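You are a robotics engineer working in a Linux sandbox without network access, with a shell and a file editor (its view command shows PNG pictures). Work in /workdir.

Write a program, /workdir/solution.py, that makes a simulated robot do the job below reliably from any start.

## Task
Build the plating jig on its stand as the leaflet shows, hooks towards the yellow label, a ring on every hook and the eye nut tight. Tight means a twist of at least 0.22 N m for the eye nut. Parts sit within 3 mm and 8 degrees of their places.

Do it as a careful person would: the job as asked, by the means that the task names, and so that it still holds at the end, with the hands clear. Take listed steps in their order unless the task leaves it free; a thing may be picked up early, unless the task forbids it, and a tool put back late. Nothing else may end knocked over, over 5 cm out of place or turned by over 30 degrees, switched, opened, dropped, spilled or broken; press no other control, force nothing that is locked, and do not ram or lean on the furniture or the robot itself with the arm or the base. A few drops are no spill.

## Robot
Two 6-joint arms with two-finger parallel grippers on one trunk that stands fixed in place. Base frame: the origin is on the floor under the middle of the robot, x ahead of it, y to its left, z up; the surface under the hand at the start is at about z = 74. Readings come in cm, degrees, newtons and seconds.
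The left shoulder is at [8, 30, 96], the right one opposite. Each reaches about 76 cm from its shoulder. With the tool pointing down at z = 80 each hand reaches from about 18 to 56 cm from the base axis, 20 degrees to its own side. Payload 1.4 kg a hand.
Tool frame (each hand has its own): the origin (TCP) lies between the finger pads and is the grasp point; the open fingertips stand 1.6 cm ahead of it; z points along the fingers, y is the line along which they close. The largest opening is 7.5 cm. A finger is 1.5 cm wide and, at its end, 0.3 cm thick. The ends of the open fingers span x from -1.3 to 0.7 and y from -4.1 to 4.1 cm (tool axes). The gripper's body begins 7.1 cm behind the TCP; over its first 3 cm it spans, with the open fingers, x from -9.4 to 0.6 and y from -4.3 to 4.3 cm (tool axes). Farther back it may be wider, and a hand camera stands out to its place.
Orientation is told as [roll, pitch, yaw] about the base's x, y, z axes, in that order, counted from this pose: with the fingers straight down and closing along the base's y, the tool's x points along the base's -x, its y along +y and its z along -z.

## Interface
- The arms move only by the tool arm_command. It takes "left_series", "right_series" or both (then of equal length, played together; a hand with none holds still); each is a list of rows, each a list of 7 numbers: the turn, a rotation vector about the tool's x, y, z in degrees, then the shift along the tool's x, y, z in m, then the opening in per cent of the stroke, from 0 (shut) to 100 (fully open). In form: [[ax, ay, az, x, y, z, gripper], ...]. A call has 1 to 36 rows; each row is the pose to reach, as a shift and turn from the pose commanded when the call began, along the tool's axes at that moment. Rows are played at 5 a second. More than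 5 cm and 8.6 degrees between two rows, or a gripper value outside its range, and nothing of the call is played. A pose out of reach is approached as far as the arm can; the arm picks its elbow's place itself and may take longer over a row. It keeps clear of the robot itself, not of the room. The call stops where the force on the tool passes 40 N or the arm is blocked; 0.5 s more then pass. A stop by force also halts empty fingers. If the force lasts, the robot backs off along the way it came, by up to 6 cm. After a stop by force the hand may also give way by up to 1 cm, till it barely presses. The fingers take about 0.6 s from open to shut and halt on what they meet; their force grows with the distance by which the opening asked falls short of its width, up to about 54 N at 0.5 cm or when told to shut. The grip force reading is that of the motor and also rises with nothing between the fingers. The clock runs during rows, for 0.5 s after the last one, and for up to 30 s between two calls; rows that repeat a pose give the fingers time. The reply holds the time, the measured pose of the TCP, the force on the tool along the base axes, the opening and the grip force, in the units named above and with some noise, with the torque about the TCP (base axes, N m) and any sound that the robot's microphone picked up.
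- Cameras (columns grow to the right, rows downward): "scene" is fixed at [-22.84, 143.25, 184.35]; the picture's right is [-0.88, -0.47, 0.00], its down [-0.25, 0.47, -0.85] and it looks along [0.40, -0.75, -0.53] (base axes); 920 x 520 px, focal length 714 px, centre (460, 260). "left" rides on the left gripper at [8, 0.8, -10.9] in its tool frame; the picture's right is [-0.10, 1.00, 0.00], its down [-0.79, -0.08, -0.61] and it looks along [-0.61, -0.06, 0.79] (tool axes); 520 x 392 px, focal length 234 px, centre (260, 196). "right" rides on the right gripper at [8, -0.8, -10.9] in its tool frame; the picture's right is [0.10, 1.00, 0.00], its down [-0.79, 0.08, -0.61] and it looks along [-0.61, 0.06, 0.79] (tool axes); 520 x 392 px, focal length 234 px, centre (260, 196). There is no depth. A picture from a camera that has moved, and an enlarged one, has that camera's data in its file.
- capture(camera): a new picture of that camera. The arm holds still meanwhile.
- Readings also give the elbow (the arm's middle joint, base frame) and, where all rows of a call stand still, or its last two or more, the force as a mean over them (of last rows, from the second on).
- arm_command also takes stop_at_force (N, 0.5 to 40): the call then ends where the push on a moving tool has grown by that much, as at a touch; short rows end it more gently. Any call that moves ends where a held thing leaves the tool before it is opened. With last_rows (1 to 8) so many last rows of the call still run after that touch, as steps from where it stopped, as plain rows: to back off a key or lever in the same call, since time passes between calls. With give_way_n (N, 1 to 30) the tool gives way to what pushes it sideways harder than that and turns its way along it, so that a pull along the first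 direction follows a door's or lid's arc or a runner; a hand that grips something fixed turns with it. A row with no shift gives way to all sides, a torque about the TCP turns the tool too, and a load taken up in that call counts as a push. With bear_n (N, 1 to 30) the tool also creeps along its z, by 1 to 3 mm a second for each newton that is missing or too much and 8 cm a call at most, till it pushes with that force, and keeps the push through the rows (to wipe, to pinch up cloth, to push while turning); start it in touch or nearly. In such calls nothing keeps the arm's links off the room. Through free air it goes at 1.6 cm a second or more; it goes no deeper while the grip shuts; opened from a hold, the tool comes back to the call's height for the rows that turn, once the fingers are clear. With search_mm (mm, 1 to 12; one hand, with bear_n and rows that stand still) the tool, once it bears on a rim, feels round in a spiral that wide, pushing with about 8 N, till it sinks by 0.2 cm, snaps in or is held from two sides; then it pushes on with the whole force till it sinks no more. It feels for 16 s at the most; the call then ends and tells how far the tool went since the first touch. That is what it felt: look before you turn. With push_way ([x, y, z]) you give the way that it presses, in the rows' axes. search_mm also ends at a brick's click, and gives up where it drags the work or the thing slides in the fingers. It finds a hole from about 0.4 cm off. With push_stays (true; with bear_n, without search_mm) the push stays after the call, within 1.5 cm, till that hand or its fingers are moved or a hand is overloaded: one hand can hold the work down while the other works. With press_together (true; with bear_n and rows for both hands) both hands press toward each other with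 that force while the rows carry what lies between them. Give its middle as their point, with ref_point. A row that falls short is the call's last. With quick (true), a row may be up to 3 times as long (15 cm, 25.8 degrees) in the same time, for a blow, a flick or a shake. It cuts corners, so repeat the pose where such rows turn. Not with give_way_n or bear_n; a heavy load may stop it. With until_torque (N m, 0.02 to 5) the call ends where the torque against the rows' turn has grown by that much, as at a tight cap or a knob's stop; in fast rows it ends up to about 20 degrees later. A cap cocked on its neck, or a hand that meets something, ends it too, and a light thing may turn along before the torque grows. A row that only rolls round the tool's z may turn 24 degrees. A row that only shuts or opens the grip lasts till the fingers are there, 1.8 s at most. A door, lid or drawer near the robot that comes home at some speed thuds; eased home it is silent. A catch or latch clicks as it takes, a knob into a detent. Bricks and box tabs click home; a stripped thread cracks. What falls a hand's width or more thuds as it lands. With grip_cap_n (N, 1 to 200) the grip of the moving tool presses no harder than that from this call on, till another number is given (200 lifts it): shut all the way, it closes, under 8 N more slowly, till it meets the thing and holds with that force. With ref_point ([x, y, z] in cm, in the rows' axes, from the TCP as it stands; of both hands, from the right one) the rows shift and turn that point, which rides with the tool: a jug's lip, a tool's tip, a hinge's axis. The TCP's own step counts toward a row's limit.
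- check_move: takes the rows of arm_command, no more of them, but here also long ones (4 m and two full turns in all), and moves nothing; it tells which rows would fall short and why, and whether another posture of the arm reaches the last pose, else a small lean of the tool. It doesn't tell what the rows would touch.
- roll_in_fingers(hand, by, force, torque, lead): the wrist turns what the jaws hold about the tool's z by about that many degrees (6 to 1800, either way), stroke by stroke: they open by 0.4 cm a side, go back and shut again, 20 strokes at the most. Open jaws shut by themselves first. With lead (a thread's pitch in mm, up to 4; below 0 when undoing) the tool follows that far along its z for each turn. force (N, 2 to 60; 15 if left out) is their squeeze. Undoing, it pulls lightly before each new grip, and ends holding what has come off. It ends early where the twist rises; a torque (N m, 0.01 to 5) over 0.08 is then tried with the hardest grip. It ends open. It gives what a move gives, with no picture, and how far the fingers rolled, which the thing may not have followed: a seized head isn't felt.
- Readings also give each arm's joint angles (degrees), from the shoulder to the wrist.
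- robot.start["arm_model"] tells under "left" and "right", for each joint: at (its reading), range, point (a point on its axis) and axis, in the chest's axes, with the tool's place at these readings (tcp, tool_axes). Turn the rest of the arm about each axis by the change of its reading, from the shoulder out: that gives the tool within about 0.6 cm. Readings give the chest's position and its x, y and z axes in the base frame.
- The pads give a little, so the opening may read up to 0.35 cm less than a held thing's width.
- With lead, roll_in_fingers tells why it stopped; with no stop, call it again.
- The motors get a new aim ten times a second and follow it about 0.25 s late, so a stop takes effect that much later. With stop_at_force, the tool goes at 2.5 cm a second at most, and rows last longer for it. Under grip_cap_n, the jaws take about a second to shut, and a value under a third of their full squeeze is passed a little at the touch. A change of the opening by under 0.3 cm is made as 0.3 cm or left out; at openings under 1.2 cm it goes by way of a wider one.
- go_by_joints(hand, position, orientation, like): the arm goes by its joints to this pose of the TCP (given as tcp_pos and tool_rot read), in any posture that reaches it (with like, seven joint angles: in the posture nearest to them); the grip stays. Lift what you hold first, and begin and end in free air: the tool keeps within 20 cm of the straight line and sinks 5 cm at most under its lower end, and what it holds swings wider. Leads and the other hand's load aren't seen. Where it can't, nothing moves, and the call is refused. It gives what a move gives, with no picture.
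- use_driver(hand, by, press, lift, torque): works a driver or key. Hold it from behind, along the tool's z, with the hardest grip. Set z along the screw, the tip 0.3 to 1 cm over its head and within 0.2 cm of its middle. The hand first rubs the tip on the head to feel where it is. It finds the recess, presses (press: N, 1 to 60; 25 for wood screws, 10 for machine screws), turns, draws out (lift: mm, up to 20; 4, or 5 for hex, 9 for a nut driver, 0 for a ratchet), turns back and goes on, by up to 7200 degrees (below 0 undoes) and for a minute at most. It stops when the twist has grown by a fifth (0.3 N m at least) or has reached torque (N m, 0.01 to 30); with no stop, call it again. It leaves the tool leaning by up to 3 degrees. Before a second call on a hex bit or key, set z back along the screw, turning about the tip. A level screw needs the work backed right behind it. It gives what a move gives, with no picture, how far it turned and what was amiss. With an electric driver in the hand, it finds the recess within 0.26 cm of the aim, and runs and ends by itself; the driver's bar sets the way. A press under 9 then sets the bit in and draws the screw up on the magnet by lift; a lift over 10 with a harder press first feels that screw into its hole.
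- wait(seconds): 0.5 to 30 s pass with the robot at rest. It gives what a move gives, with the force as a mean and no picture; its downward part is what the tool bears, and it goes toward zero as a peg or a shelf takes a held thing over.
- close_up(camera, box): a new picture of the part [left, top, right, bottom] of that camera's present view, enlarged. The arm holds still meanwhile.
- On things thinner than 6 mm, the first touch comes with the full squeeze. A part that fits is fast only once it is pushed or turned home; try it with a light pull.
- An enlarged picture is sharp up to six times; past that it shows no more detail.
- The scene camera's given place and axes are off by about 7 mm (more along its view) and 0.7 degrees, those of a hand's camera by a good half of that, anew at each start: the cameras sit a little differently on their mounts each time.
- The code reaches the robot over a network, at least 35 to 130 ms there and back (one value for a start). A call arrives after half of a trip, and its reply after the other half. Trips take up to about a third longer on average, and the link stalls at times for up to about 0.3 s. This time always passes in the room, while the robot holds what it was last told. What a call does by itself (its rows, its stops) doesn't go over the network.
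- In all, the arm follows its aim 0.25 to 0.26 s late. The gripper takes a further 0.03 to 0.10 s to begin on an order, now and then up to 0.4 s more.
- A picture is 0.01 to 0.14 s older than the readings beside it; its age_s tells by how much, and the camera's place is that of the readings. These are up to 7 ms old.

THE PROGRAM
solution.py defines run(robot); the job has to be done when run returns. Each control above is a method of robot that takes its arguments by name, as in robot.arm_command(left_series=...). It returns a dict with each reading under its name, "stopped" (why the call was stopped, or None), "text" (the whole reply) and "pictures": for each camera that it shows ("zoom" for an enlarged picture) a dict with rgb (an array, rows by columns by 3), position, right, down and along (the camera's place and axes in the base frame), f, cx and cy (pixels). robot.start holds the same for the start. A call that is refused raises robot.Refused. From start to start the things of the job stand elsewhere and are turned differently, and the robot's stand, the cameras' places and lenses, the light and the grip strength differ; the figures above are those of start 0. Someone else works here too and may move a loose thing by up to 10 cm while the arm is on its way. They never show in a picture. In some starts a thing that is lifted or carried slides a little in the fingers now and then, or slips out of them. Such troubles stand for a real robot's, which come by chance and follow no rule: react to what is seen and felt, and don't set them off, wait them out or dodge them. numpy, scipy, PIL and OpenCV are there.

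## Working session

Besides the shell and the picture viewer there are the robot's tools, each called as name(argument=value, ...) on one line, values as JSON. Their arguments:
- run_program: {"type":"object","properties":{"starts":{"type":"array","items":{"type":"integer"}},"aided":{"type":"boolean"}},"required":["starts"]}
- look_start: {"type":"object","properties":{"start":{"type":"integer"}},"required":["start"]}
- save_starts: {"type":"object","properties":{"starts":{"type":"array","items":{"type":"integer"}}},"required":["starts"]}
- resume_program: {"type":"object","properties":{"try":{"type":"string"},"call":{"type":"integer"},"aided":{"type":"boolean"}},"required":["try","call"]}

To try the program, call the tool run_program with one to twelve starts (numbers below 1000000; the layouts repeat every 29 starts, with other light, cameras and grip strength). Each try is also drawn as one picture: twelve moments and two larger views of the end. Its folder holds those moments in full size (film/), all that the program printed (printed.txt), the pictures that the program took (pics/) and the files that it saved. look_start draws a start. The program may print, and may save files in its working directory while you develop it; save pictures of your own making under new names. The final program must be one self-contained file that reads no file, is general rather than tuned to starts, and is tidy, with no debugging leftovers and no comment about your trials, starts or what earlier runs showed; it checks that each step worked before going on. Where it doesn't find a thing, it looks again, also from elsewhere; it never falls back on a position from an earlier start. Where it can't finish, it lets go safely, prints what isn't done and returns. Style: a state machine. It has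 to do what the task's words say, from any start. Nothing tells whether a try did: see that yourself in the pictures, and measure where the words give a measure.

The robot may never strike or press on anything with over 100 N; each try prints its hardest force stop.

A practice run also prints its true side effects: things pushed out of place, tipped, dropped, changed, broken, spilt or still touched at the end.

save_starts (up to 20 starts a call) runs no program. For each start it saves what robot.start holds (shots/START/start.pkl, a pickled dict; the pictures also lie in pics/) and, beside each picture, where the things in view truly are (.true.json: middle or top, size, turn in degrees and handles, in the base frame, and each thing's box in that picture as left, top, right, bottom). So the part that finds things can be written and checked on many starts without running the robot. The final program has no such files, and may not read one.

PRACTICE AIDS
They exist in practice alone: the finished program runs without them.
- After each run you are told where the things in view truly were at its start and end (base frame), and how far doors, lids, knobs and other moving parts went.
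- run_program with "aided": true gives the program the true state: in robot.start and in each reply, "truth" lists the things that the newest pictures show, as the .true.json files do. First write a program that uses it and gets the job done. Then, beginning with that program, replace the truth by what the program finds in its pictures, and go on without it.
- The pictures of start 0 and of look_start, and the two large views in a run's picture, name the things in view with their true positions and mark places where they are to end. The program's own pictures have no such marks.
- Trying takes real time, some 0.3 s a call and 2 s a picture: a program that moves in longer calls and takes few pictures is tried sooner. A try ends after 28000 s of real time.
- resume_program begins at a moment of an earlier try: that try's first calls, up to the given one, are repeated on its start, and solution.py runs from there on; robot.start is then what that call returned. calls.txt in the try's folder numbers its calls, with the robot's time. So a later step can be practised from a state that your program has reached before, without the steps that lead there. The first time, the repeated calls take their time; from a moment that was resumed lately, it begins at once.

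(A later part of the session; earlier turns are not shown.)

```bash
cd /workdir; sed -n 20,180p src/f_plan.py
```

```text
    """The spot of the fingertip that comes nearest to the table."""
    return 0.6 * np.clip(pitch / 30, -0.9, 1), 1.6


def bar_holds():
    """By the hub from the hooks' side, to build with; by the hub otherwise, to turn; by an arm or hook, to drag."""
    holds = [hold((-0.55 * side, 0, 0.25 + 1.17 * math.sin(math.radians(pitch))), 90 - 90 * side, pitch,
                  (-0.55, 1.6), 2.8, 0.2) for side in (1, -1) for pitch in (30, 44, 47, 50, 53)]
    for azimuth in (90, -90):
        holds += [hold((0, 0, 0.3), azimuth, pitch, low_tip(pitch), 2.8) for pitch in (0, 15, 30, 45)]
        holds += [hold((0, y, 0.3), azimuth, pitch, low_tip(pitch), 1.04, 0.5, False)
                  for y in (-9.5, -6.5, 6.5, 9.5) for pitch in (15, 30, 45)]
        holds += [hold((0, math.copysign(10, -azimuth), 0.3), azimuth + skew, pitch, low_tip(pitch), 1.04, cost, False)
                  for skew, pitch, cost in ((0, 50, 1), (14, 45, 3), (-14, 45, 3), (27, 42, 5), (-27, 42, 5))]
    holds += [each._replace(pose=shift(z=HUB_HEIGHT) @ turn("x", 180) @ each.pose) for each in holds if each.lifts]
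    pinches = [(-2.6, 0.05, 35, 0, 1), (-2.6, 0.05, 50, 0, 1), (-3.1, 0.25, 52, 0, 2)]
    pinches += [(-2.9, 0.3, 55, sign * roll, roll / 8) for roll in (15, 25) for sign in (1, -1)]
    return holds + [hold((x, y, z), 0, pitch, low_tip(pitch), 0.56, cost, False, roll)
                    for y in HOOK_PLACES for x, z, pitch, roll, cost in pinches]


def nut_holds():
    """By the eye, flat or across; by the collar, for a nut that has toppled."""
    holds = [hold((0, 0, EYE_CENTRE), azimuth, pitch, (0, 0.2), width, cost)
             for azimuth, width, cost in ((90, 0.7, 0), (0, 3.4, 1.5))
             for pitch in (-45, -35, -20, 0, 12, 25, 40, 48, 54, 57)]
    return holds + [hold((0, 0, 0.9), azimuth, pitch, (0, 1.1), 2.4, 2.5)
                    for azimuth in (0, 90) for pitch in (52, 58, 64)]


def ring_holds(kind):
    """Pinches of the wire: skewed about it, leaning along it, and more or less deep between the fingers."""
    line, thickness, _ = SHAPES[kind].wire
    places = (-0.7, 0, 0.7) if kind == "triangle ring" else (0,)
    upright = itertools.product(places, range(-45, 46, 15), range(-60, 61, 20), (0.75, 1.0))
    skewed = itertools.product((0,), (-90, -75, -60, 60, 75, 90), (-45, -25, 0, 25, 45), (0.9, 1.35))
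    holds = []
    for along, twist, lean, depth in itertools.chain(upright, skewed):
        T = (turn("x", 180) @ shift(0, along, -line[:, 2].min()) @ turn("y", twist) @ pointing(90, lean)
             @ shift(0.1, 0, -depth))
        if hand_shape(2 * thickness + 0.35).distance(carry(inverse(T), line)).min() > thickness - 0.02:
            cost = (twist / 60) ** 2 + (lean / 110) ** 2 + 1.2 * (depth - 0.75)
            holds.append(Hold(T, 2 * thickness, cost, shallow=depth > 1.2))
    return holds


HOLDS = {
    "tube": [hold((0, 0, z), 0, pitch, (0, 0.9), 2.8, pitch < 0)
             for pitch in (-35, 0, 25, 45, 52, 58, 64) for z in (1.0, 1.5)],
    "bar": bar_holds(),
    "washer": [hold((0, 0, -WASHER_HEIGHT / 2), 0, pitch, low_tip(pitch), 2.8, abs(pitch) / 100)
               for pitch in (-30, 0, 20, 35, 42, 50, 55)],
    "nut": nut_holds(),
    **{kind: ring_holds(kind) for kind in RING_KINDS},
}


@lru_cache(maxsize=None)
def symmetries(kind):
    """Turns after which a thing looks the same."""
    if kind in RING_KINDS:
        spins, flip = turn("x", np.arange(0, 360, 120 if kind == "triangle ring" else 15)), turn("z", 180)
    elif kind in ("tube", "washer"):
        spins, flip = turn("z", np.arange(0, 360, 12)), turn("x", 180)
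    else:
        return turn("z", [0, 180] if kind == "nut" else [0])
    return np.concatenate([spins, spins @ flip])


class Berth:
    """A place for a thing on an anchor (None: the table), the poses that will do there, and the way in.

    The way is a list of moves of the goal in the anchor's frame, from the stand-off to where the hand lets go.
    A part that is lost within the catchment, along x and y, may have dropped into the berth.
    """

    catchment = (2.2, 3.5)

    def __init__(self, kind, anchor, rest, way, slack):
        self.kind, self.anchor, self.rest, self.way, self.slack = kind, anchor, rest, way, slack
        self.goals, self.costs, self.thing = rest @ symmetries(kind), 0.0, None

    def base(self):
        return np.eye(4) if self.anchor is None else self.anchor.world()

    def place(self):
        return self.base() @ self.rest


class PostBerth(Berth):
    """A place on the post, at a level above the table; entry is the rise at which the part clears the stud."""

    catchment = (10.0, 10.0)

    def __init__(self, kind, stand, level):
        self.entry = STUD_TOP - level
        way = shift(z=np.r_[self.entry + 1.8, np.linspace(self.entry, 0, int(self.entry / 5) + 2)])
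        super().__init__(kind, stand, shift(z=level - SHAPES[kind].corners[0, 2]), way,
                         spread(0.05, 0.05, 0.1, 1.5, 1.5, 2.5))


class NutBerth(PostBerth):
    """Where the nut starts on the thread: so that it comes tight with its eye about edge-on to the shoulder."""

    def __init__(self, stand, shoulder):
        super().__init__("nut", stand, STUD_TOP - NUT_PILOT)
        facing, offsets = azimuth_of(-carry(inverse(stand.world()), shoulder)), np.arange(-25, 26, 5)
        self.goals = self.rest @ turn("z", facing + THREAD_TRAVEL + 80 + np.r_[offsets, offsets + 180])
        self.costs, self.slack = np.tile(offsets / 20, 2) ** 2, spread(0.03, 0.03, 0.2, 0.7, 0.7, 15)


class HookBerth(Berth):
    """A ring's place on a hook; the ring may come in swung a little about the hook's dip."""

    def __init__(self, kind, bar, place):
        line, thickness, _ = SHAPES[kind].wire
        drop = 2.0 if kind == "triangle ring" else math.sqrt((line[0, 1] - thickness) ** 2 - 0.28 ** 2)
        way = shift([-3.3, -2.0, -1.1, 0, 0], 0, [drop + 0.72, drop + 0.72, drop + 0.68, drop + 0.1, 0.2])
        self.dip, swings = shift(DIP_X, place, DIP_Z), np.array([0, -7, 7, -14, 14])
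        super().__init__(kind, bar, self.dip @ shift(z=-drop), way, spread(0.25, 0.1, 0.08, 4, 3, 8))
        self.goals = ((self.dip @ turn("y", swings) @ shift(z=-drop))[:, None] @ symmetries(kind)).reshape(-1, 4, 4)
        self.costs = np.repeat((swings / 11) ** 2, len(symmetries(kind)))


def post_berths(stand, shoulder):
    """The places on the post, from the bottom up."""
    berths, level = [], PLATE_TOP
    for kind in ("tube", "bar") * 3 + ("washer",):
        berths.append(PostBerth(kind, stand, level))
        level += np.ptp(SHAPES[kind].corners[:, 2])
    return berths + [NutBerth(stand, shoulder)]


def table_berth(kind, rest, way=shift(z=[LIFT, 0.05])):
    return Berth(kind, None, rest, way, in_own_axes(ON_TABLE + LEVEL, pose(rest[:3, :3], (0, 0, 0))))


def lift_for(thing):
    """How far a thing is raised once it is gripped."""
    return {"hand": 0.0, "bar": 0.5}.get(thing.support(), LIFT)


class Planner:
    """Rates grasps by the joints' spare travel and the room round the hand; below zero means impossible.

    So that a step that failed is tried another way, a whim above zero rates the holds partly by chance, and postures
    in which an arm has failed twice are shunned.
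    """

    def __init__(self, bench):
        self.bench, self.whim, self.failures = bench, 0.0, []

    def rate(self, hand, stages, costs, left_out=()):
        """Score of each candidate; a stage holds their tool poses and openings at one moment."""
        least_spare, least_room = (3, 0.2) if hand.load is None else (1, 0.05)
        alive, spare, joints = np.flatnonzero(np.isfinite(costs)), np.full(len(costs), 25.0), []
        failures = np.reshape([angles for each, angles in self.failures if each is hand], (-1, 6))
        for tools, _ in stages:
            joints.append(np.zeros((len(costs), 6)))
            joints[-1][alive], left = hand.solve(tools[alive])
            spare[alive] = np.minimum(spare[alive], left)
```

```bash
cd /workdir; sed -n 1,330p src/g_job.py
```

```text
# ---------------------------------------------------------------- the job

FIRST_LOOKOUTS = ((52, 15), (52, 45), (52, -10))
LOOKOUTS = ((-17, 5), (-15, 35), (8, 33), (0, 0), (-15, -26), (2, -28), (10, -10), (-22, -8), (12, 14), (-5, 20))
AROUND = ((0, 0), (-10, 0), (0, 14), (0, -14), (10, 0))
IN_GRIP = spread(0.12, 0.03, 0.12, 1.0, 2.0, 1.0)
RING_IN_GRIP = spread(0.15, 0.04, 0.15, 5.0, 4.0, 3.0)
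SLIDING = spread(0.4, 0.05, 0.4, 5.0, 10.0, 4.0)
DROPPED_IN_SLOT = spread(0.15, 1.2, 0.04, 2.0, 5.0, 1.0)
ASKEW = 6.5
FIRM_TWIST, ENOUGH_TWIST, FULL_TWIST = 0.15, 0.3, 0.35
PATIENCE, MOST_STEPS = 9, 700


class Builder:
    """The state machine: each state does its step, checks it and returns the next state."""

    def __init__(self, robot):
        self.bench = Bench(robot)
        self.planner = Planner(self.bench)
        self.berths, self.given_up, self.inspected = [], [], False
        self.plan, self.goal, self.escape = None, None, []
        self.troubles = self.searches = 0
        self.swing, self.wound, self.undoing, self.firm, self.idle_twists = None, 0.0, False, False, [0.1]

    def run(self):
        state = self.survey
        for _ in range(MOST_STEPS):
            try:
                state = state()
            except (Trouble, ArithmeticError, LookupError, ValueError) as trouble:
                print(f"{state.__name__}: {trouble}")
                self.troubles += 1
                self.planner.failures += [] if self.plan is None else [(self.plan.hand, self.plan.hand.goal)]
                state = self.recover if self.troubles < 2 * PATIENCE else None
            if state is None:
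                break
        self.finish()

    # ------------------------------------------------------------ finding

    def near_stand(self, offset):
        return self.bench.all_of("stand")[0].world()[:2, 3] + offset

    def scan_spot(self, spot, fallen):
        """Scans a part of the table with a hand that can see it."""
        bench, (x, y) = self.bench, spot
        points = block((x - 4, x + 4), (y - 4, y + 4), (TABLE + 1,))
        for hand in bench.hands[::1 if y > 5 else -1]:
            bench.park(hand.partner)
            if bench.go_and_see(hand, points, (28, 40) if fallen else (38, 52), (40, 75) if x > 45 else (58, 80),
                                left_out=bench.things, alone=True):
                bench.scan(hand, points, fallen)
                return

    def survey(self):
        bench = self.bench
        for hand in bench.hands:
            if hand.pose()[2, 3] < TABLE + 20:
                hand.line(shift(-8, 0, 14) @ hand.pose(), 1.0)
                bench.park(hand)
        for spot in FIRST_LOOKOUTS * 3:
            if not bench.all_of("stand"):
                self.scan_spot(spot + 2 * RANDOM.normal(size=2), False)
        for count, offset in enumerate(LOOKOUTS * 3 * len(bench.all_of("stand"))):
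            if count < 5 or bench.missing():
                self.scan_spot(self.near_stand(offset) + RANDOM.normal(size=2) * count / 8, False)
        return self.begin if bench.all_of("stand") and bench.all_of("leaflet") else None

    def begin(self):
        corners = np.vstack([carry(T, shape.corners) for shape, T in self.bench.solids()])
        self.bench.surveyed, self.bench.edges = True, ConvexHull(corners[:, :2]).equations
        stand = self.bench.all_of("stand")[0]
        nearer = min(self.bench.hands, key=lambda hand: apart(hand.origin, stand.world())[0])
        self.berths = post_berths(stand, nearer.origin[:3, 3])
        return self.choose

    def seek(self, thing):
        """Looks at a thing from up to three sides, with empty hands; says whether it is where it should be."""
        bench = self.bench
        for elevations, aside in (((12, 42), 0), ((40, 70), 25), ((20, 55), -25)):
            points = thing.corners()
            for hand in bench.hands[::1 if points[0, 1] > 5 else -1]:
                azimuths = azimuth_of(points[0] - hand.origin[:3, 3]) / 2 + aside + np.array([-25, 25])
                if bench.go_and_see(hand, points, (22, 36), elevations, azimuths, [thing.parent, thing], alone=True):
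                    if bench.look_at(hand, thing):
                        return True
                    break
        return False

    def dropped_in(self, thing):
        """Looks whether a lost part has dropped into a berth, or a slot of the rack, right below it."""
        slots = [Berth(kind, rack, slot, None, DROPPED_IN_SLOT)
                 for kind, slot in RING_SLOTS for rack in self.bench.all_of("rack")]
        last_seen = thing.world()
        for berth in self.next_berths() + slots:
            if berth.kind == thing.kind and np.all(np.abs(berth.place() - last_seen)[:2, 3] < berth.catchment):
                thing.put(berth.anchor, berth.rest, berth.slack)
                if self.seek(thing):
                    if berth not in slots:
                        self.fill(berth, thing)
                    return
        thing.lose(last_seen)

    def search(self):
        """Looks for parts that have moved or fallen: where they were last, round there, then all over the table."""
        bench = self.bench
        self.searches += 1
        lost = [thing for thing in bench.things if thing.lost and not thing.sought]
        for thing in lost:
            self.dropped_in(thing)
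            thing.sought = True
        kinds = {thing.kind for thing in lost} or set(bench.missing())
        spots = [thing.world()[:2, 3] + offset for thing in lost for offset in AROUND]
        for spot in spots + [self.near_stand(offset) for offset in LOOKOUTS]:
            if kinds.intersection(bench.missing()):
                self.scan_spot(spot + self.searches * RANDOM.normal(size=2), True)
        for berth in self.berths:
            if berth.thing is not None and berth.thing.lost and berth.kind not in bench.missing():
                berth.thing = None
        return self.choose

    # ------------------------------------------------------------ choosing

    def empty_berths(self):
        return [berth for berth in self.berths if berth.thing is None and berth not in self.given_up]

    def next_berths(self):
        """The empty berths of the leaflet's next step."""
        empty = self.empty_berths()
        return [berth for berth in empty if berth is empty[0] or berth.kind == empty[0].kind in RING_KINDS]

    def loose(self, *kinds):
        """The parts of these kinds that are still to be used, nearest first."""
        placed = [berth.thing for berth in self.berths]
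        parts = [thing for kind in kinds for thing in self.bench.all_of(kind)
                 if thing not in placed and not thing.tries["given up"]]
        return sorted(parts, key=lambda thing: thing.world()[0, 3])

    def choose(self):
        berths = self.next_berths()
        if any(thing.lost and not thing.sought for thing in self.bench.things):
            return self.search
        if not berths:
            return None if self.inspected else self.inspect
        things = self.loose(berths[0].kind)
        if not things and self.searches < 2:
            return self.search
        if self.troubles >= PATIENCE:
            return self.give_up
        if things and things[0].kind == "nut" and things[0].support() == "stand":
            return self.face_nut
        self.planner.whim = np.clip(0.5 * (self.troubles - 1), 0, 2)
        plans = (self.planner.ring_plans(things, berths) if berths[0].kind in RING_KINDS else
                 self.planner.stack_plans(self.loose(*STACK_KINDS), self.empty_berths()))
        clearing = self.planner.clearing_plans(self.loose(*STACK_KINDS, *RING_KINDS))
        self.plan = next(filter(None, itertools.chain(clearing, plans)), None)
        return self.rethink if self.plan is None else self.reach

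    def rethink(self):
        """No plan was found; postures that have failed get another chance."""
        self.troubles += 1 if self.planner.failures else PATIENCE // 3
        self.planner.failures = []
        return self.choose

    def give_up(self):
        """Goes on without one ring; without a part of the stack nothing more can be built."""
        berths = self.next_berths()
        self.given_up += berths[:1] if berths[0].kind in RING_KINDS else self.berths
        if self.plan is not None and self.plan.thing.kind == berths[0].kind:
            self.plan.thing.tries["given up"] += 1
        self.troubles = 0
        return self.choose

    # ------------------------------------------------------------ picking

    def reach(self):
        """Brings the open hand before the part and looks whether that is still as planned."""
        bench, (hand, thing, grasp, hold, _) = self.bench, self.plan
        hand.opening, planned = hold.width + GAPE, thing.world() @ grasp
        bench.make_room(hand, planned @ shift(z=[-STAND_OFF, 0]))
        bench.travel(hand, planned @ shift(z=-STAND_OFF))
        thing.stir(0.3)
        if not bench.look_at(hand, thing):
            if thing.support() == "table" or thing.support() != "hand" and not self.seek(thing):
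                thing.lose(thing.world())
            raise Trouble(f"the {thing.kind} does not show before the hand")
        distance, angle = apart(planned, thing.world() @ grasp)
        if distance > 1.2 or angle > 12:
            raise Trouble(f"the {thing.kind} is not as it was seen")
        return self.grasp

    def grasp(self):
        hand, thing, grasp, hold, _ = self.plan
        self.escape = [hand.pose()]
        hand.line(thing.world() @ grasp @ shift(z=-1.5), 0.4)
        self.bench.look_at(hand, thing)
        T = shift(z=-0.12 * min(thing.tries["missed"], 2) * (thing.support() == "table")) @ thing.world() @ grasp
        hand.line(T, 0.2, free=False)
        back = unit(-T[:3, 2] + [0, 0, 0.5 * (thing.support() == "table")])
        hand.settle(T, 1.2 * back, np.array([0.2, 0.2, 0.2]))
        if np.linalg.norm(hand.miss(T)) > 0.6:
            hand.adrift = True
            raise Trouble(f"the fingers did not get round the {thing.kind}")
        error = step_of(inverse(hand.pose()) @ thing.world() @ grasp)
        if not max(hold.width - 0.5, 0.1) < hand.grip(0, 4) < hold.width + 0.4:
            thing.tries["missed"] += hand.width < hold.width
            raise Trouble(f"the {thing.kind} is not between the fingers")
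        thing.tries["missed"] = 0
        held, support = nudge(error * [1, 0, 1, 0, 1, 0]) @ inverse(grasp), thing.support()
        thing.put(hand.tool, held, in_own_axes(RING_IN_GRIP if thing.kind in RING_KINDS else IN_GRIP, held),
                  in_own_axes(SLIDING, held))
        hand.load, hand.hold, self.escape = thing, hold, []
        if support == "hand":
            return self.part_hands
        if not hold.lifts:
            return self.pull
        return self.straighten if support == "bar" else self.lift

    def lift(self):
        """Raises the part. A ring that binds in its slot is held loosely and wagged, or else left there."""
        hand, thing = self.plan.hand, self.plan.thing
        start = hand.pose()
        T = shift(z=LIFT) @ start
        hand.line(T, 0.3, free=False)
        if hand.miss(T)[2] < -LIFT / 2:
            hand.grip(0, 2, LOOSE_SQUEEZE)
            hand.stir_round(T, 0.35, 0.0)
            hand.grip(0, 3)
            thing.stir(0.7)
        if hand.miss(T)[2] < -LIFT / 2:
            hand.line(start, 0.2, free=False)
            hand.load, self.escape = None, [start @ shift(z=-STAND_OFF)]
            thing.lose(thing.world())
            raise Trouble(f"the {thing.kind} does not come up")
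        self.bench.look(hand, [thing])
        return self.bring

    def pull(self):
        self.goal = self.plan.berth.rest
        self.plan.hand.line(self.way_in()[-1], 0.25, free=False)
        return self.release

    def offer(self):
        """Holds a ring out for the other hand, which takes it in a way that suits a hook."""
        bench, (giver, ring, *_) = self.bench, self.plan
        ring.tries["offered"] += 1
        self.troubles += ring.tries["offered"] > 2
        found = self.planner.handover(giver, self.next_berths()) if ring.tries["offered"] % 5 else None
        if found is None:
            return self.put_aside
        joints, plan = found
        bench.park(plan.hand)
        bench.travel(giver, giver.frames(joints)[-1])
        held, (azimuth, elevation) = ring.T, bearing(ring.world()[:3, 0] * np.sign(ring.world()[1, 0] * giver.sign))
        if bench.go_and_see(plan.hand, ring.corners(), (20, 34), elevation + np.array([-35, 35]),
                            azimuth + np.array([-40, 40]), [ring]):
            ring.stir(0.5)
            bench.look(plan.hand, [ring])
        bench.look(giver, [ring])
        if apart(held, ring.T)[0] > 0.6:
            return self.offer
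        self.plan, bench.giver = plan, giver.parts() + [(CAMERA, giver.pose())]
        return self.reach

    def part_hands(self):
        taker, giver = self.plan.hand, self.plan.hand.partner
        giver.load, self.bench.giver = None, []
        giver.grip(giver.hold.width + LET_GO, 3)
        giver.line(giver.pose() @ shift(z=-2 * STAND_OFF), 0.3)
        self.bench.park(giver)
        self.bench.look(taker, [taker.load])
        return self.bring

    # ------------------------------------------------------------ placing

    def way_in(self):
        """The tool's poses on the way into the berth, by the newest beliefs."""
        return self.plan.berth.base() @ self.plan.berth.way @ self.goal @ inverse(self.plan.thing.T)

    def bring(self):
        """Carries the part to where the way into a berth begins."""
        hand, thing, _, _, berth = self.plan
        berths = [each for each in self.next_berths() if each.kind == thing.kind and self.troubles < PATIENCE]
        found = self.planner.deliver(hand, [berth] if berth.anchor is None else berths)
        if found is None:
            return self.offer if thing.kind in RING_KINDS and berths else self.put_aside
        berth, self.goal = found
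        self.plan = self.plan._replace(berth=berth)
        self.bench.make_room(hand, self.way_in()[:1])
        self.bench.travel(hand, self.way_in()[0])
        if berth.anchor is None:
            return self.set_down
        return self.hang if thing.kind in RING_KINDS else self.thread

    def watchers(self, points, azimuths, elevations, leeway):
        """The free hand, if it can be brought to see the points, if need be with some leeway, and the working one."""
        hand, thing, _, _, berth = self.plan
        other, left_out = hand.partner, [berth.anchor, thing]
        placed = any(self.bench.go_and_see(other, points, (22, 36 + wider / 3), elevations + wider * np.array([-0.3, 0.6]),
                                           azimuths + wider * np.array([-1, 1]), left_out) for wider in (0, leeway))
        return [other, hand] if placed else [hand]

    def watch_stud(self):
        """Looks at the stud and the part over it; says whether both showed."""
        hand, thing, _, _, berth = self.plan
        azimuths = np.sort(azimuth_of(hand.pose()[:, 2]) + hand.sign * np.array([50, 105]))
        points = carry(berth.base(), block((-0.7, 0.7), (-0.7, 0.7), (STUD_TOP - 2.5, STUD_TOP + 3)))
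        watchers = self.watchers(points, azimuths, (8, 35), 25)[::-1]
        return np.array([self.bench.look(each, [berth.anchor, thing], points) for each in watchers], bool).any(0).all()

    def thread(self):
        """Brings the part over the stud, then lowers it down the post."""
        hand, thing, _, _, berth = self.plan
        berth.anchor.stir(0.2)
        thing.stir(0.15)
        if not self.watch_stud():
            raise Trouble(f"the {thing.kind} does not show over the stud")
        tolerance = {"tube": 0.25, "bar": 0.15}.get(thing.kind, 0.08)
        for _ in range(3):
            T = self.on_post(berth.entry + 0.6)
            hand.line(T, 0.15)
            hand.settle(T, (0, 0, 1.2), np.array([tolerance, tolerance, 0.45]))
            self.watch_stud()
            if np.linalg.norm(hand.miss(self.on_post(0))[:2]) < 1.5 * tolerance:
                break
        self.escape = [self.way_in()[0]]
        if thing.kind == "nut":
```

```bash
cd /workdir; sed -n 331,660p src/g_job.py
```

```text
            berth.rest, self.wound, self.undoing, self.firm = self.goal, 0.0, False, False
            self.lower(-0.25, 0.08, 0.5)
            return self.release
        self.lower(berth.entry - 1.0, 0.08, 0.6)
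        return self.slide

    def slide(self):
        """Takes the part past the post's shoulder and down to its berth."""
        hand, berth = self.plan.hand, self.plan.berth
        self.bench.make_room(hand, self.way_in())
        stages = [(berth.entry - 3.4, 0.12, 0.7)] * int(berth.entry > 3.5)
        stages += [(rise, 0.35, 1.5) for rise in berth.way[2:-1, 2, 3]] + [(0, 0.3, 0.4)]
        for stage in stages:
            if not self.lower(*stage):
                break
        return self.release

    def on_post(self, rise):
        """The tool's pose when the part is so high above its berth."""
        return self.plan.berth.base() @ shift(z=rise) @ self.goal @ inverse(self.plan.thing.T)

    def lower(self, rise, pace, tolerance):
        """Lowers the part and says whether it got there; where it catches, stirs it with more and more pressure.

        A part that jams below the post's shoulder is held loosely, so that it can straighten itself.
        """
        hand, T = self.plan.hand, self.on_post(rise)
        hand.line(T, pace, free=False)
        if hand.miss(T)[2] > tolerance and self.past_shoulder():
            hand.grip(0, 2, LOOSE_SQUEEZE)
            hand.line(T, 0.1, free=False)
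        for radius, press in ((0.15, 0.7), (0.25, 1.5), (0.35, 2.0), (0.2, 4.0)):
            if hand.miss(T)[2] > tolerance:
                hand.stir_round(T, radius, press)
        if hand.miss(T)[2] > tolerance and not self.past_shoulder():
            raise Trouble(f"the {self.plan.thing.kind} does not go down the post")
        return hand.miss(T)[2] <= tolerance

    def past_shoulder(self):
        return self.plan.hand.miss(self.on_post(self.plan.berth.entry - 3.0))[2] < 0

    def watch_hook(self, whole_bar=False):
        """Looks at bar and ring, first from the front; says for each look whether they showed."""
        _, ring, _, _, berth = self.plan
        bar, seen = berth.anchor, []
        points = np.vstack([ring.corners(), carry(berth.place(), ring.shape.corners)])
        for hand in self.watchers(points, (-40, 40), (8, 40), 12):
            if whole_bar:
                self.bench.look(hand, [bar.parent, bar], bar.corners())
            seen.append(self.bench.look(hand, [bar, ring], points, 2.5))
        return np.array(seen, bool)

    def way_over_hook(self):
        """The way in, but with the hook aimed at the middle of what the fingers leave open of the ring."""
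        way, ring = self.way_in(), self.plan.thing
        outward = unit(self.goal[:3, :3] @ (carry(inverse(ring.T), (0, 0, 1.2)) * [0, 1, 1]))
        return shift(*np.outer([0.3, 0.3, 0.3, 0.15, 0], self.plan.berth.base()[:3, :3] @ outward).T) @ way

    def hang(self):
        """Slips the ring over its hook and looks whether it is round it."""
        hand, ring, _, _, berth = self.plan
        bar = berth.anchor
        bar.stir(0.8)
        for share in (0.2, 0.7, 0.7):
            held = ring.T
            ring.stir(share)
            if not self.watch_hook(whole_bar=True).any(0).all():
                raise Trouble(f"the {ring.kind} does not show before its hook")
            if apart(held, ring.T)[0] < 0.5:
                break
        way = self.way_over_hook()
        self.bench.make_room(hand, way)
        self.escape = [way[0]]
        hand.line(way[1], 0.15)
        hand.settle(way[1], -1.2 * berth.base()[:3, 0], np.array([0.5, 0.25, 0.25]))
        self.escape = [way[2], way[0]]
        hand.trace(np.concatenate([between(hand.pose(), way[2]), between(way[2], way[3])]), 0.1, free=False)
        bar.stir(0.8)
        ring.stir(0.4)
        seen = self.watch_hook().any(0).all()
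        x, y, z = (inverse(berth.base() @ berth.dip) @ ring.world())[:3, 3]
        if not seen or x < -0.65 or math.hypot(y, z) > 1.2:
            raise Trouble(f"the {ring.kind} did not go over its hook")
        return self.seat

    def straighten(self):
        """A ring that hung askew has been gripped again; this lifts it off the hook's dip, to seat it anew."""
        hand, ring, _, _, berth = self.plan
        berth.thing, seen = None, inverse(berth.base()) @ ring.world()
        self.goal = berth.goals[np.argmin([apart(seen, goal)[1] for goal in berth.goals] + 30 * berth.costs)]
        self.escape = list(self.way_over_hook()[[3, 2, 0]])
        hand.line(shift(z=0.6) @ self.way_in()[-1], 0.1, free=False)
        self.bench.look(hand, [berth.anchor, ring], ring.corners(), 2.5)
        return self.seat

    def seat(self):
        way = self.way_over_hook()
        self.escape = list(way[[3, 2, 0]])
        self.plan.hand.line(way[-1], 0.1, free=False)
        return self.release

    def set_down(self):
        self.plan.thing.stir(0.15)
        self.bench.look(self.plan.hand, [self.plan.thing])
        self.plan.hand.line(self.way_in()[-1], 0.2, free=False)
        return self.release

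    def put_aside(self):
        """Sets the held part on a free spot of the table, to take it anew."""
        berth = self.planner.aside(self.plan.hand)
        if berth is None:
            raise Trouble(f"there is no room for the {self.plan.thing.kind}")
        self.plan, self.troubles = self.plan._replace(berth=berth), self.troubles + 1
        return self.bring

    def release(self):
        hand, thing, _, hold, berth = self.plan
        hand.load, self.escape = None, [hand.pose() @ shift(z=-STAND_OFF)]
        thing.put(berth.anchor, berth.rest, berth.slack)
        hand.grip(hold.width + LET_GO, 3)
        self.back_out()
        return self.check_ring if thing.support() == "bar" else self.check

    def check(self):
        hand, thing, _, _, berth = self.plan
        if not (self.bench.look_at(hand, thing) or self.seek(thing)):
            thing.lose(thing.world())
            raise Trouble(f"the {thing.kind} does not show where it was put")
        if berth.anchor is None:
            thing.tries["moved"] += 1
        else:
            self.fill(berth, thing)
        return self.choose

    def check_ring(self):
        """A ring counts as hung when it shows from the front; if it hangs askew, it is gripped once more."""
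        _, ring, _, _, berth = self.plan
        berth.anchor.stir(0.4)
        self.fill(berth, ring)
        seen = self.watch_hook()[:-1, 1]
        if not (seen.any() or self.seek(ring)):
            ring.lose(ring.world())
            raise Trouble(f"the {ring.kind} is not on its hook")
        turned = np.degrees(rotation_vector(ring.T[:3, :3]))
        if math.hypot(turned[2], turned[0] * (ring.kind == "triangle ring")) > ASKEW and ring.tries["seated"] < 2:
            ring.tries["seated"] += 1
            self.plan = self.planner.direct([ring], [berth])
            return self.choose if self.plan is None else self.reach
        return self.choose

    def fill(self, berth, thing):
        """Books a part as placed; a bar brings four hooks. The nut counts only once it is tight."""
        if thing.kind != "nut":
            berth.thing, self.troubles, self.searches, self.inspected = thing, 0, 0, False
            self.planner.failures = []
        if thing.kind == "bar":
            kind = RING_KINDS[sum(each.kind == "bar" and each.thing is not None for each in self.berths) - 1]
            after = self.berths.index(berth) + 1
            self.berths[after:after] = [HookBerth(kind, thing, place) for place in HOOK_PLACES]

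    def inspect(self):
        """Looks once more at every ring, as later steps may have knocked one off."""
        hooks = [berth for berth in self.berths if berth.kind in RING_KINDS and berth.thing is not None]
        for berth in sorted(hooks, key=lambda berth: berth.rest[1, 3]):
            ring, sought = berth.thing, berth.thing.lost
            ring.put(berth.anchor, berth.rest, berth.slack)
            berth.anchor.stir(0.4)
            if not self.seek(ring):
                ring.lose(ring.world())
                ring.sought = sought
        self.inspected = True
        return self.choose

    # ------------------------------------------------------------ the nut

    def round_stud(self, T, degrees):
        """Poses that carry T clockwise round the stud, sinking with the thread."""
        base, angles = self.plan.berth.base(), np.linspace(0, degrees, int(abs(degrees) / 3) + 1)
        return base @ shift(z=-THREAD_LEAD * angles / 360) @ turn("z", -angles) @ inverse(base) @ T

    def stroke(self):
        """Where the next stroke grips the nut's eye, flat or across, and how far it can turn from there."""
        nut, (_, pitch, middle, half, _), sense = self.plan.thing, self.swing, -1 if self.undoing else 1
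        unused = (half + 5 + sense * (middle - azimuth_of(nut.world()[:, 0]))) % 90
        eye = carry(self.plan.berth.base(), (0, 0, nut.T[2, 3] + EYE_CENTRE))
        T = shift(*eye) @ pointing(middle + sense * (half + 5 - unused), pitch) @ shift(z=-0.2)
        return T, sense * max(2 * half - unused, 6)

    def face_nut(self):
        """Brings an open hand before the nut on the stud."""
        self.back_out()
        nut = self.loose("nut")[0]
        self.swing = self.firm and self.planner.swing(nut, True) or self.planner.swing(nut, False)
        if self.swing is None:
            return self.rethink
        hand = self.swing.hand
        self.plan = Plan(hand, nut, None, Hold(None, WIDE_GAPE - GAPE, 0), self.next_berths()[0])
        hand.opening = WIDE_GAPE
        self.bench.park(hand.partner)
        self.bench.travel(hand, self.stroke()[0] @ shift(z=-STAND_OFF))
        self.bench.look_at(hand, nut)
        return self.wind

    def twist(self):
        return self.plan.hand.reply[self.plan.hand.side + "_wrist_torque"][2]

    def wind(self):
        """One stroke: the open hand swings back round the nut's eye, grips it and turns it."""
        hand, nut = self.plan.hand, self.plan.thing
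        hand.line(self.stroke()[0], 1.0)
        self.escape = [hand.pose() @ shift(z=-STAND_OFF)]
        nut.stir(0.4)
        if not self.bench.look_at(hand, nut):
            nut.lose(nut.world())
            raise Trouble("the nut does not show on the stud")
        T, degrees = self.stroke()
        distance, angle = apart(hand.pose(), T)
        if distance > 0.35 or angle > 5:
            hand.line(T, 0.5)
        else:
            T = shift(*-hand.miss(T)) @ hand.pose()
        if hand.grip(0, 3) < 0.3:
            raise Trouble("the nut is not between the fingers")
        before = hand.pose()
        ran = hand.trace(self.round_stud(T, degrees), 0.55, free=False, press=1.0,
                         until_torque=0.6 if self.undoing else 0.27)
        self.book_turn(before)
        if not self.undoing and (not ran or self.twist() > np.median(self.idle_twists) + 0.12):
            return self.tighten
        self.idle_twists += [] if self.undoing else [self.twist()]
        hand.grip(WIDE_GAPE, 3)
        self.undoing, self.firm = self.undoing and self.wound > -90 and ran, False
        return self.next_stroke()

    def next_stroke(self, afresh=False):
        if self.wound > 8 * 360 or self.plan.thing.tries["firm"] > 10:
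            raise Trouble("the nut does not come tight")
        return self.face_nut if afresh or self.swing.flat else self.wind

    def book_turn(self, before):
        """Moves the nut by as much as the hand has turned it."""
        hand, nut, _, _, berth = self.plan
        turned = (azimuth_of(before[:, 1]) - azimuth_of(hand.pose()[:, 1]) + 180) % 360 - 180
        nut.T = berth.rest = shift(z=-THREAD_LEAD * turned / 360) @ nut.T @ turn("z", -turned)
        self.wound += turned
        self.escape = [hand.pose() @ shift(z=-STAND_OFF)]

    def tighten(self):
        """Turns on in small steps and reads the twist, less what the arm's own friction shows as twist.

        The eye would twist out of a grip across it, so a nut that has come firm is gripped flat for the rest.
        """
        hand, nut, _, _, berth = self.plan
        before, twists = hand.pose(), [0.0]
        regrip = hand.width > 1.5 and self.planner.swing(nut, True) is not None
        path, spare = hand.solve(self.round_stud(before, 24)[1:])
        for goal in path[np.minimum.accumulate(spare) > 0]:
            hand.steer([goal] * 3, free=False)
            twists.append(self.twist() - np.median(self.idle_twists))
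            slack = len(twists) > 3 and twists[-1] < max(max(twists) - 0.07, 0.08)
            if slack or twists[-1] > (FIRM_TWIST if regrip else FULL_TWIST):
                break
        hand.line(hand.pose(), 0.3, free=False)
        self.book_turn(before)
        hand.grip(WIDE_GAPE, 3)
        self.firm = max(twists) > FIRM_TWIST
        if regrip or max(twists) < ENOUGH_TWIST - 0.01 * min(nut.tries["firm"], 5):
            nut.tries["firm"] += self.firm
            return self.next_stroke(afresh=regrip and self.firm)
        if self.wound < 540 and nut.T[2, 3] > NUT_SEAT + 0.25:
            self.undoing, self.firm = True, False
            raise Trouble("the nut binds above its seat")
        berth.thing, self.troubles = nut, 0
        self.back_out()
        return self.choose

    # ------------------------------------------------------------ when things go wrong, and the end

    def back_out(self):
        """Leaves a tight place by the poses noted on the way in."""
        while self.escape:
            try:
                self.plan.hand.line(self.escape.pop(0), 0.25, free=False)
            except Trouble as trouble:
                print(f"backing out: {trouble}")

    def recover(self):
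        """Backs out, then goes on with the part if it is still held."""
        if not self.berths:
            return self.survey
        if self.escape and self.plan.hand.load is None:
            self.plan.hand.grip(self.plan.hold.width + GAPE, 3)
        self.back_out()
        self.bench.giver = []
        for hand in self.bench.hands:
            if hand.load is not None:
                hand.grip(0)
                self.plan = Plan(hand, hand.load, None, hand.hold, self.plan.berth)
                return self.bring if hand.hold.lifts else self.release
        return self.choose

    def finish(self):
        """Lets go of what is still held, takes the hands clear and tells what is not done."""
        self.bench.giver = []
        for hand in self.bench.hands:
            try:
                if hand.load is not None:
                    height, hand.load = hand.load.corners()[:, 2].min() - TABLE, None
                    hand.line(shift(z=-height) @ hand.pose(), 0.2, free=False, stop_at_force=20)
                    hand.grip(hand.hold.width + GAPE, 3)
                self.bench.park(hand)
            except Trouble as trouble:
                print(f"the {hand.side} hand is not clear: {trouble}")
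        left = Counter(berth.kind for berth in self.berths if berth.thing is None or berth.thing.lost)
        if not self.berths:
            print("Not done: nothing is built, as the stand or the leaflet was not found.")
        elif left:
            print("Not done:", ", ".join(f"{count} x {kind}" for kind, count in left.items()))
        else:
            print("The jig is built.")


def run(robot):
    Builder(robot).run()
```

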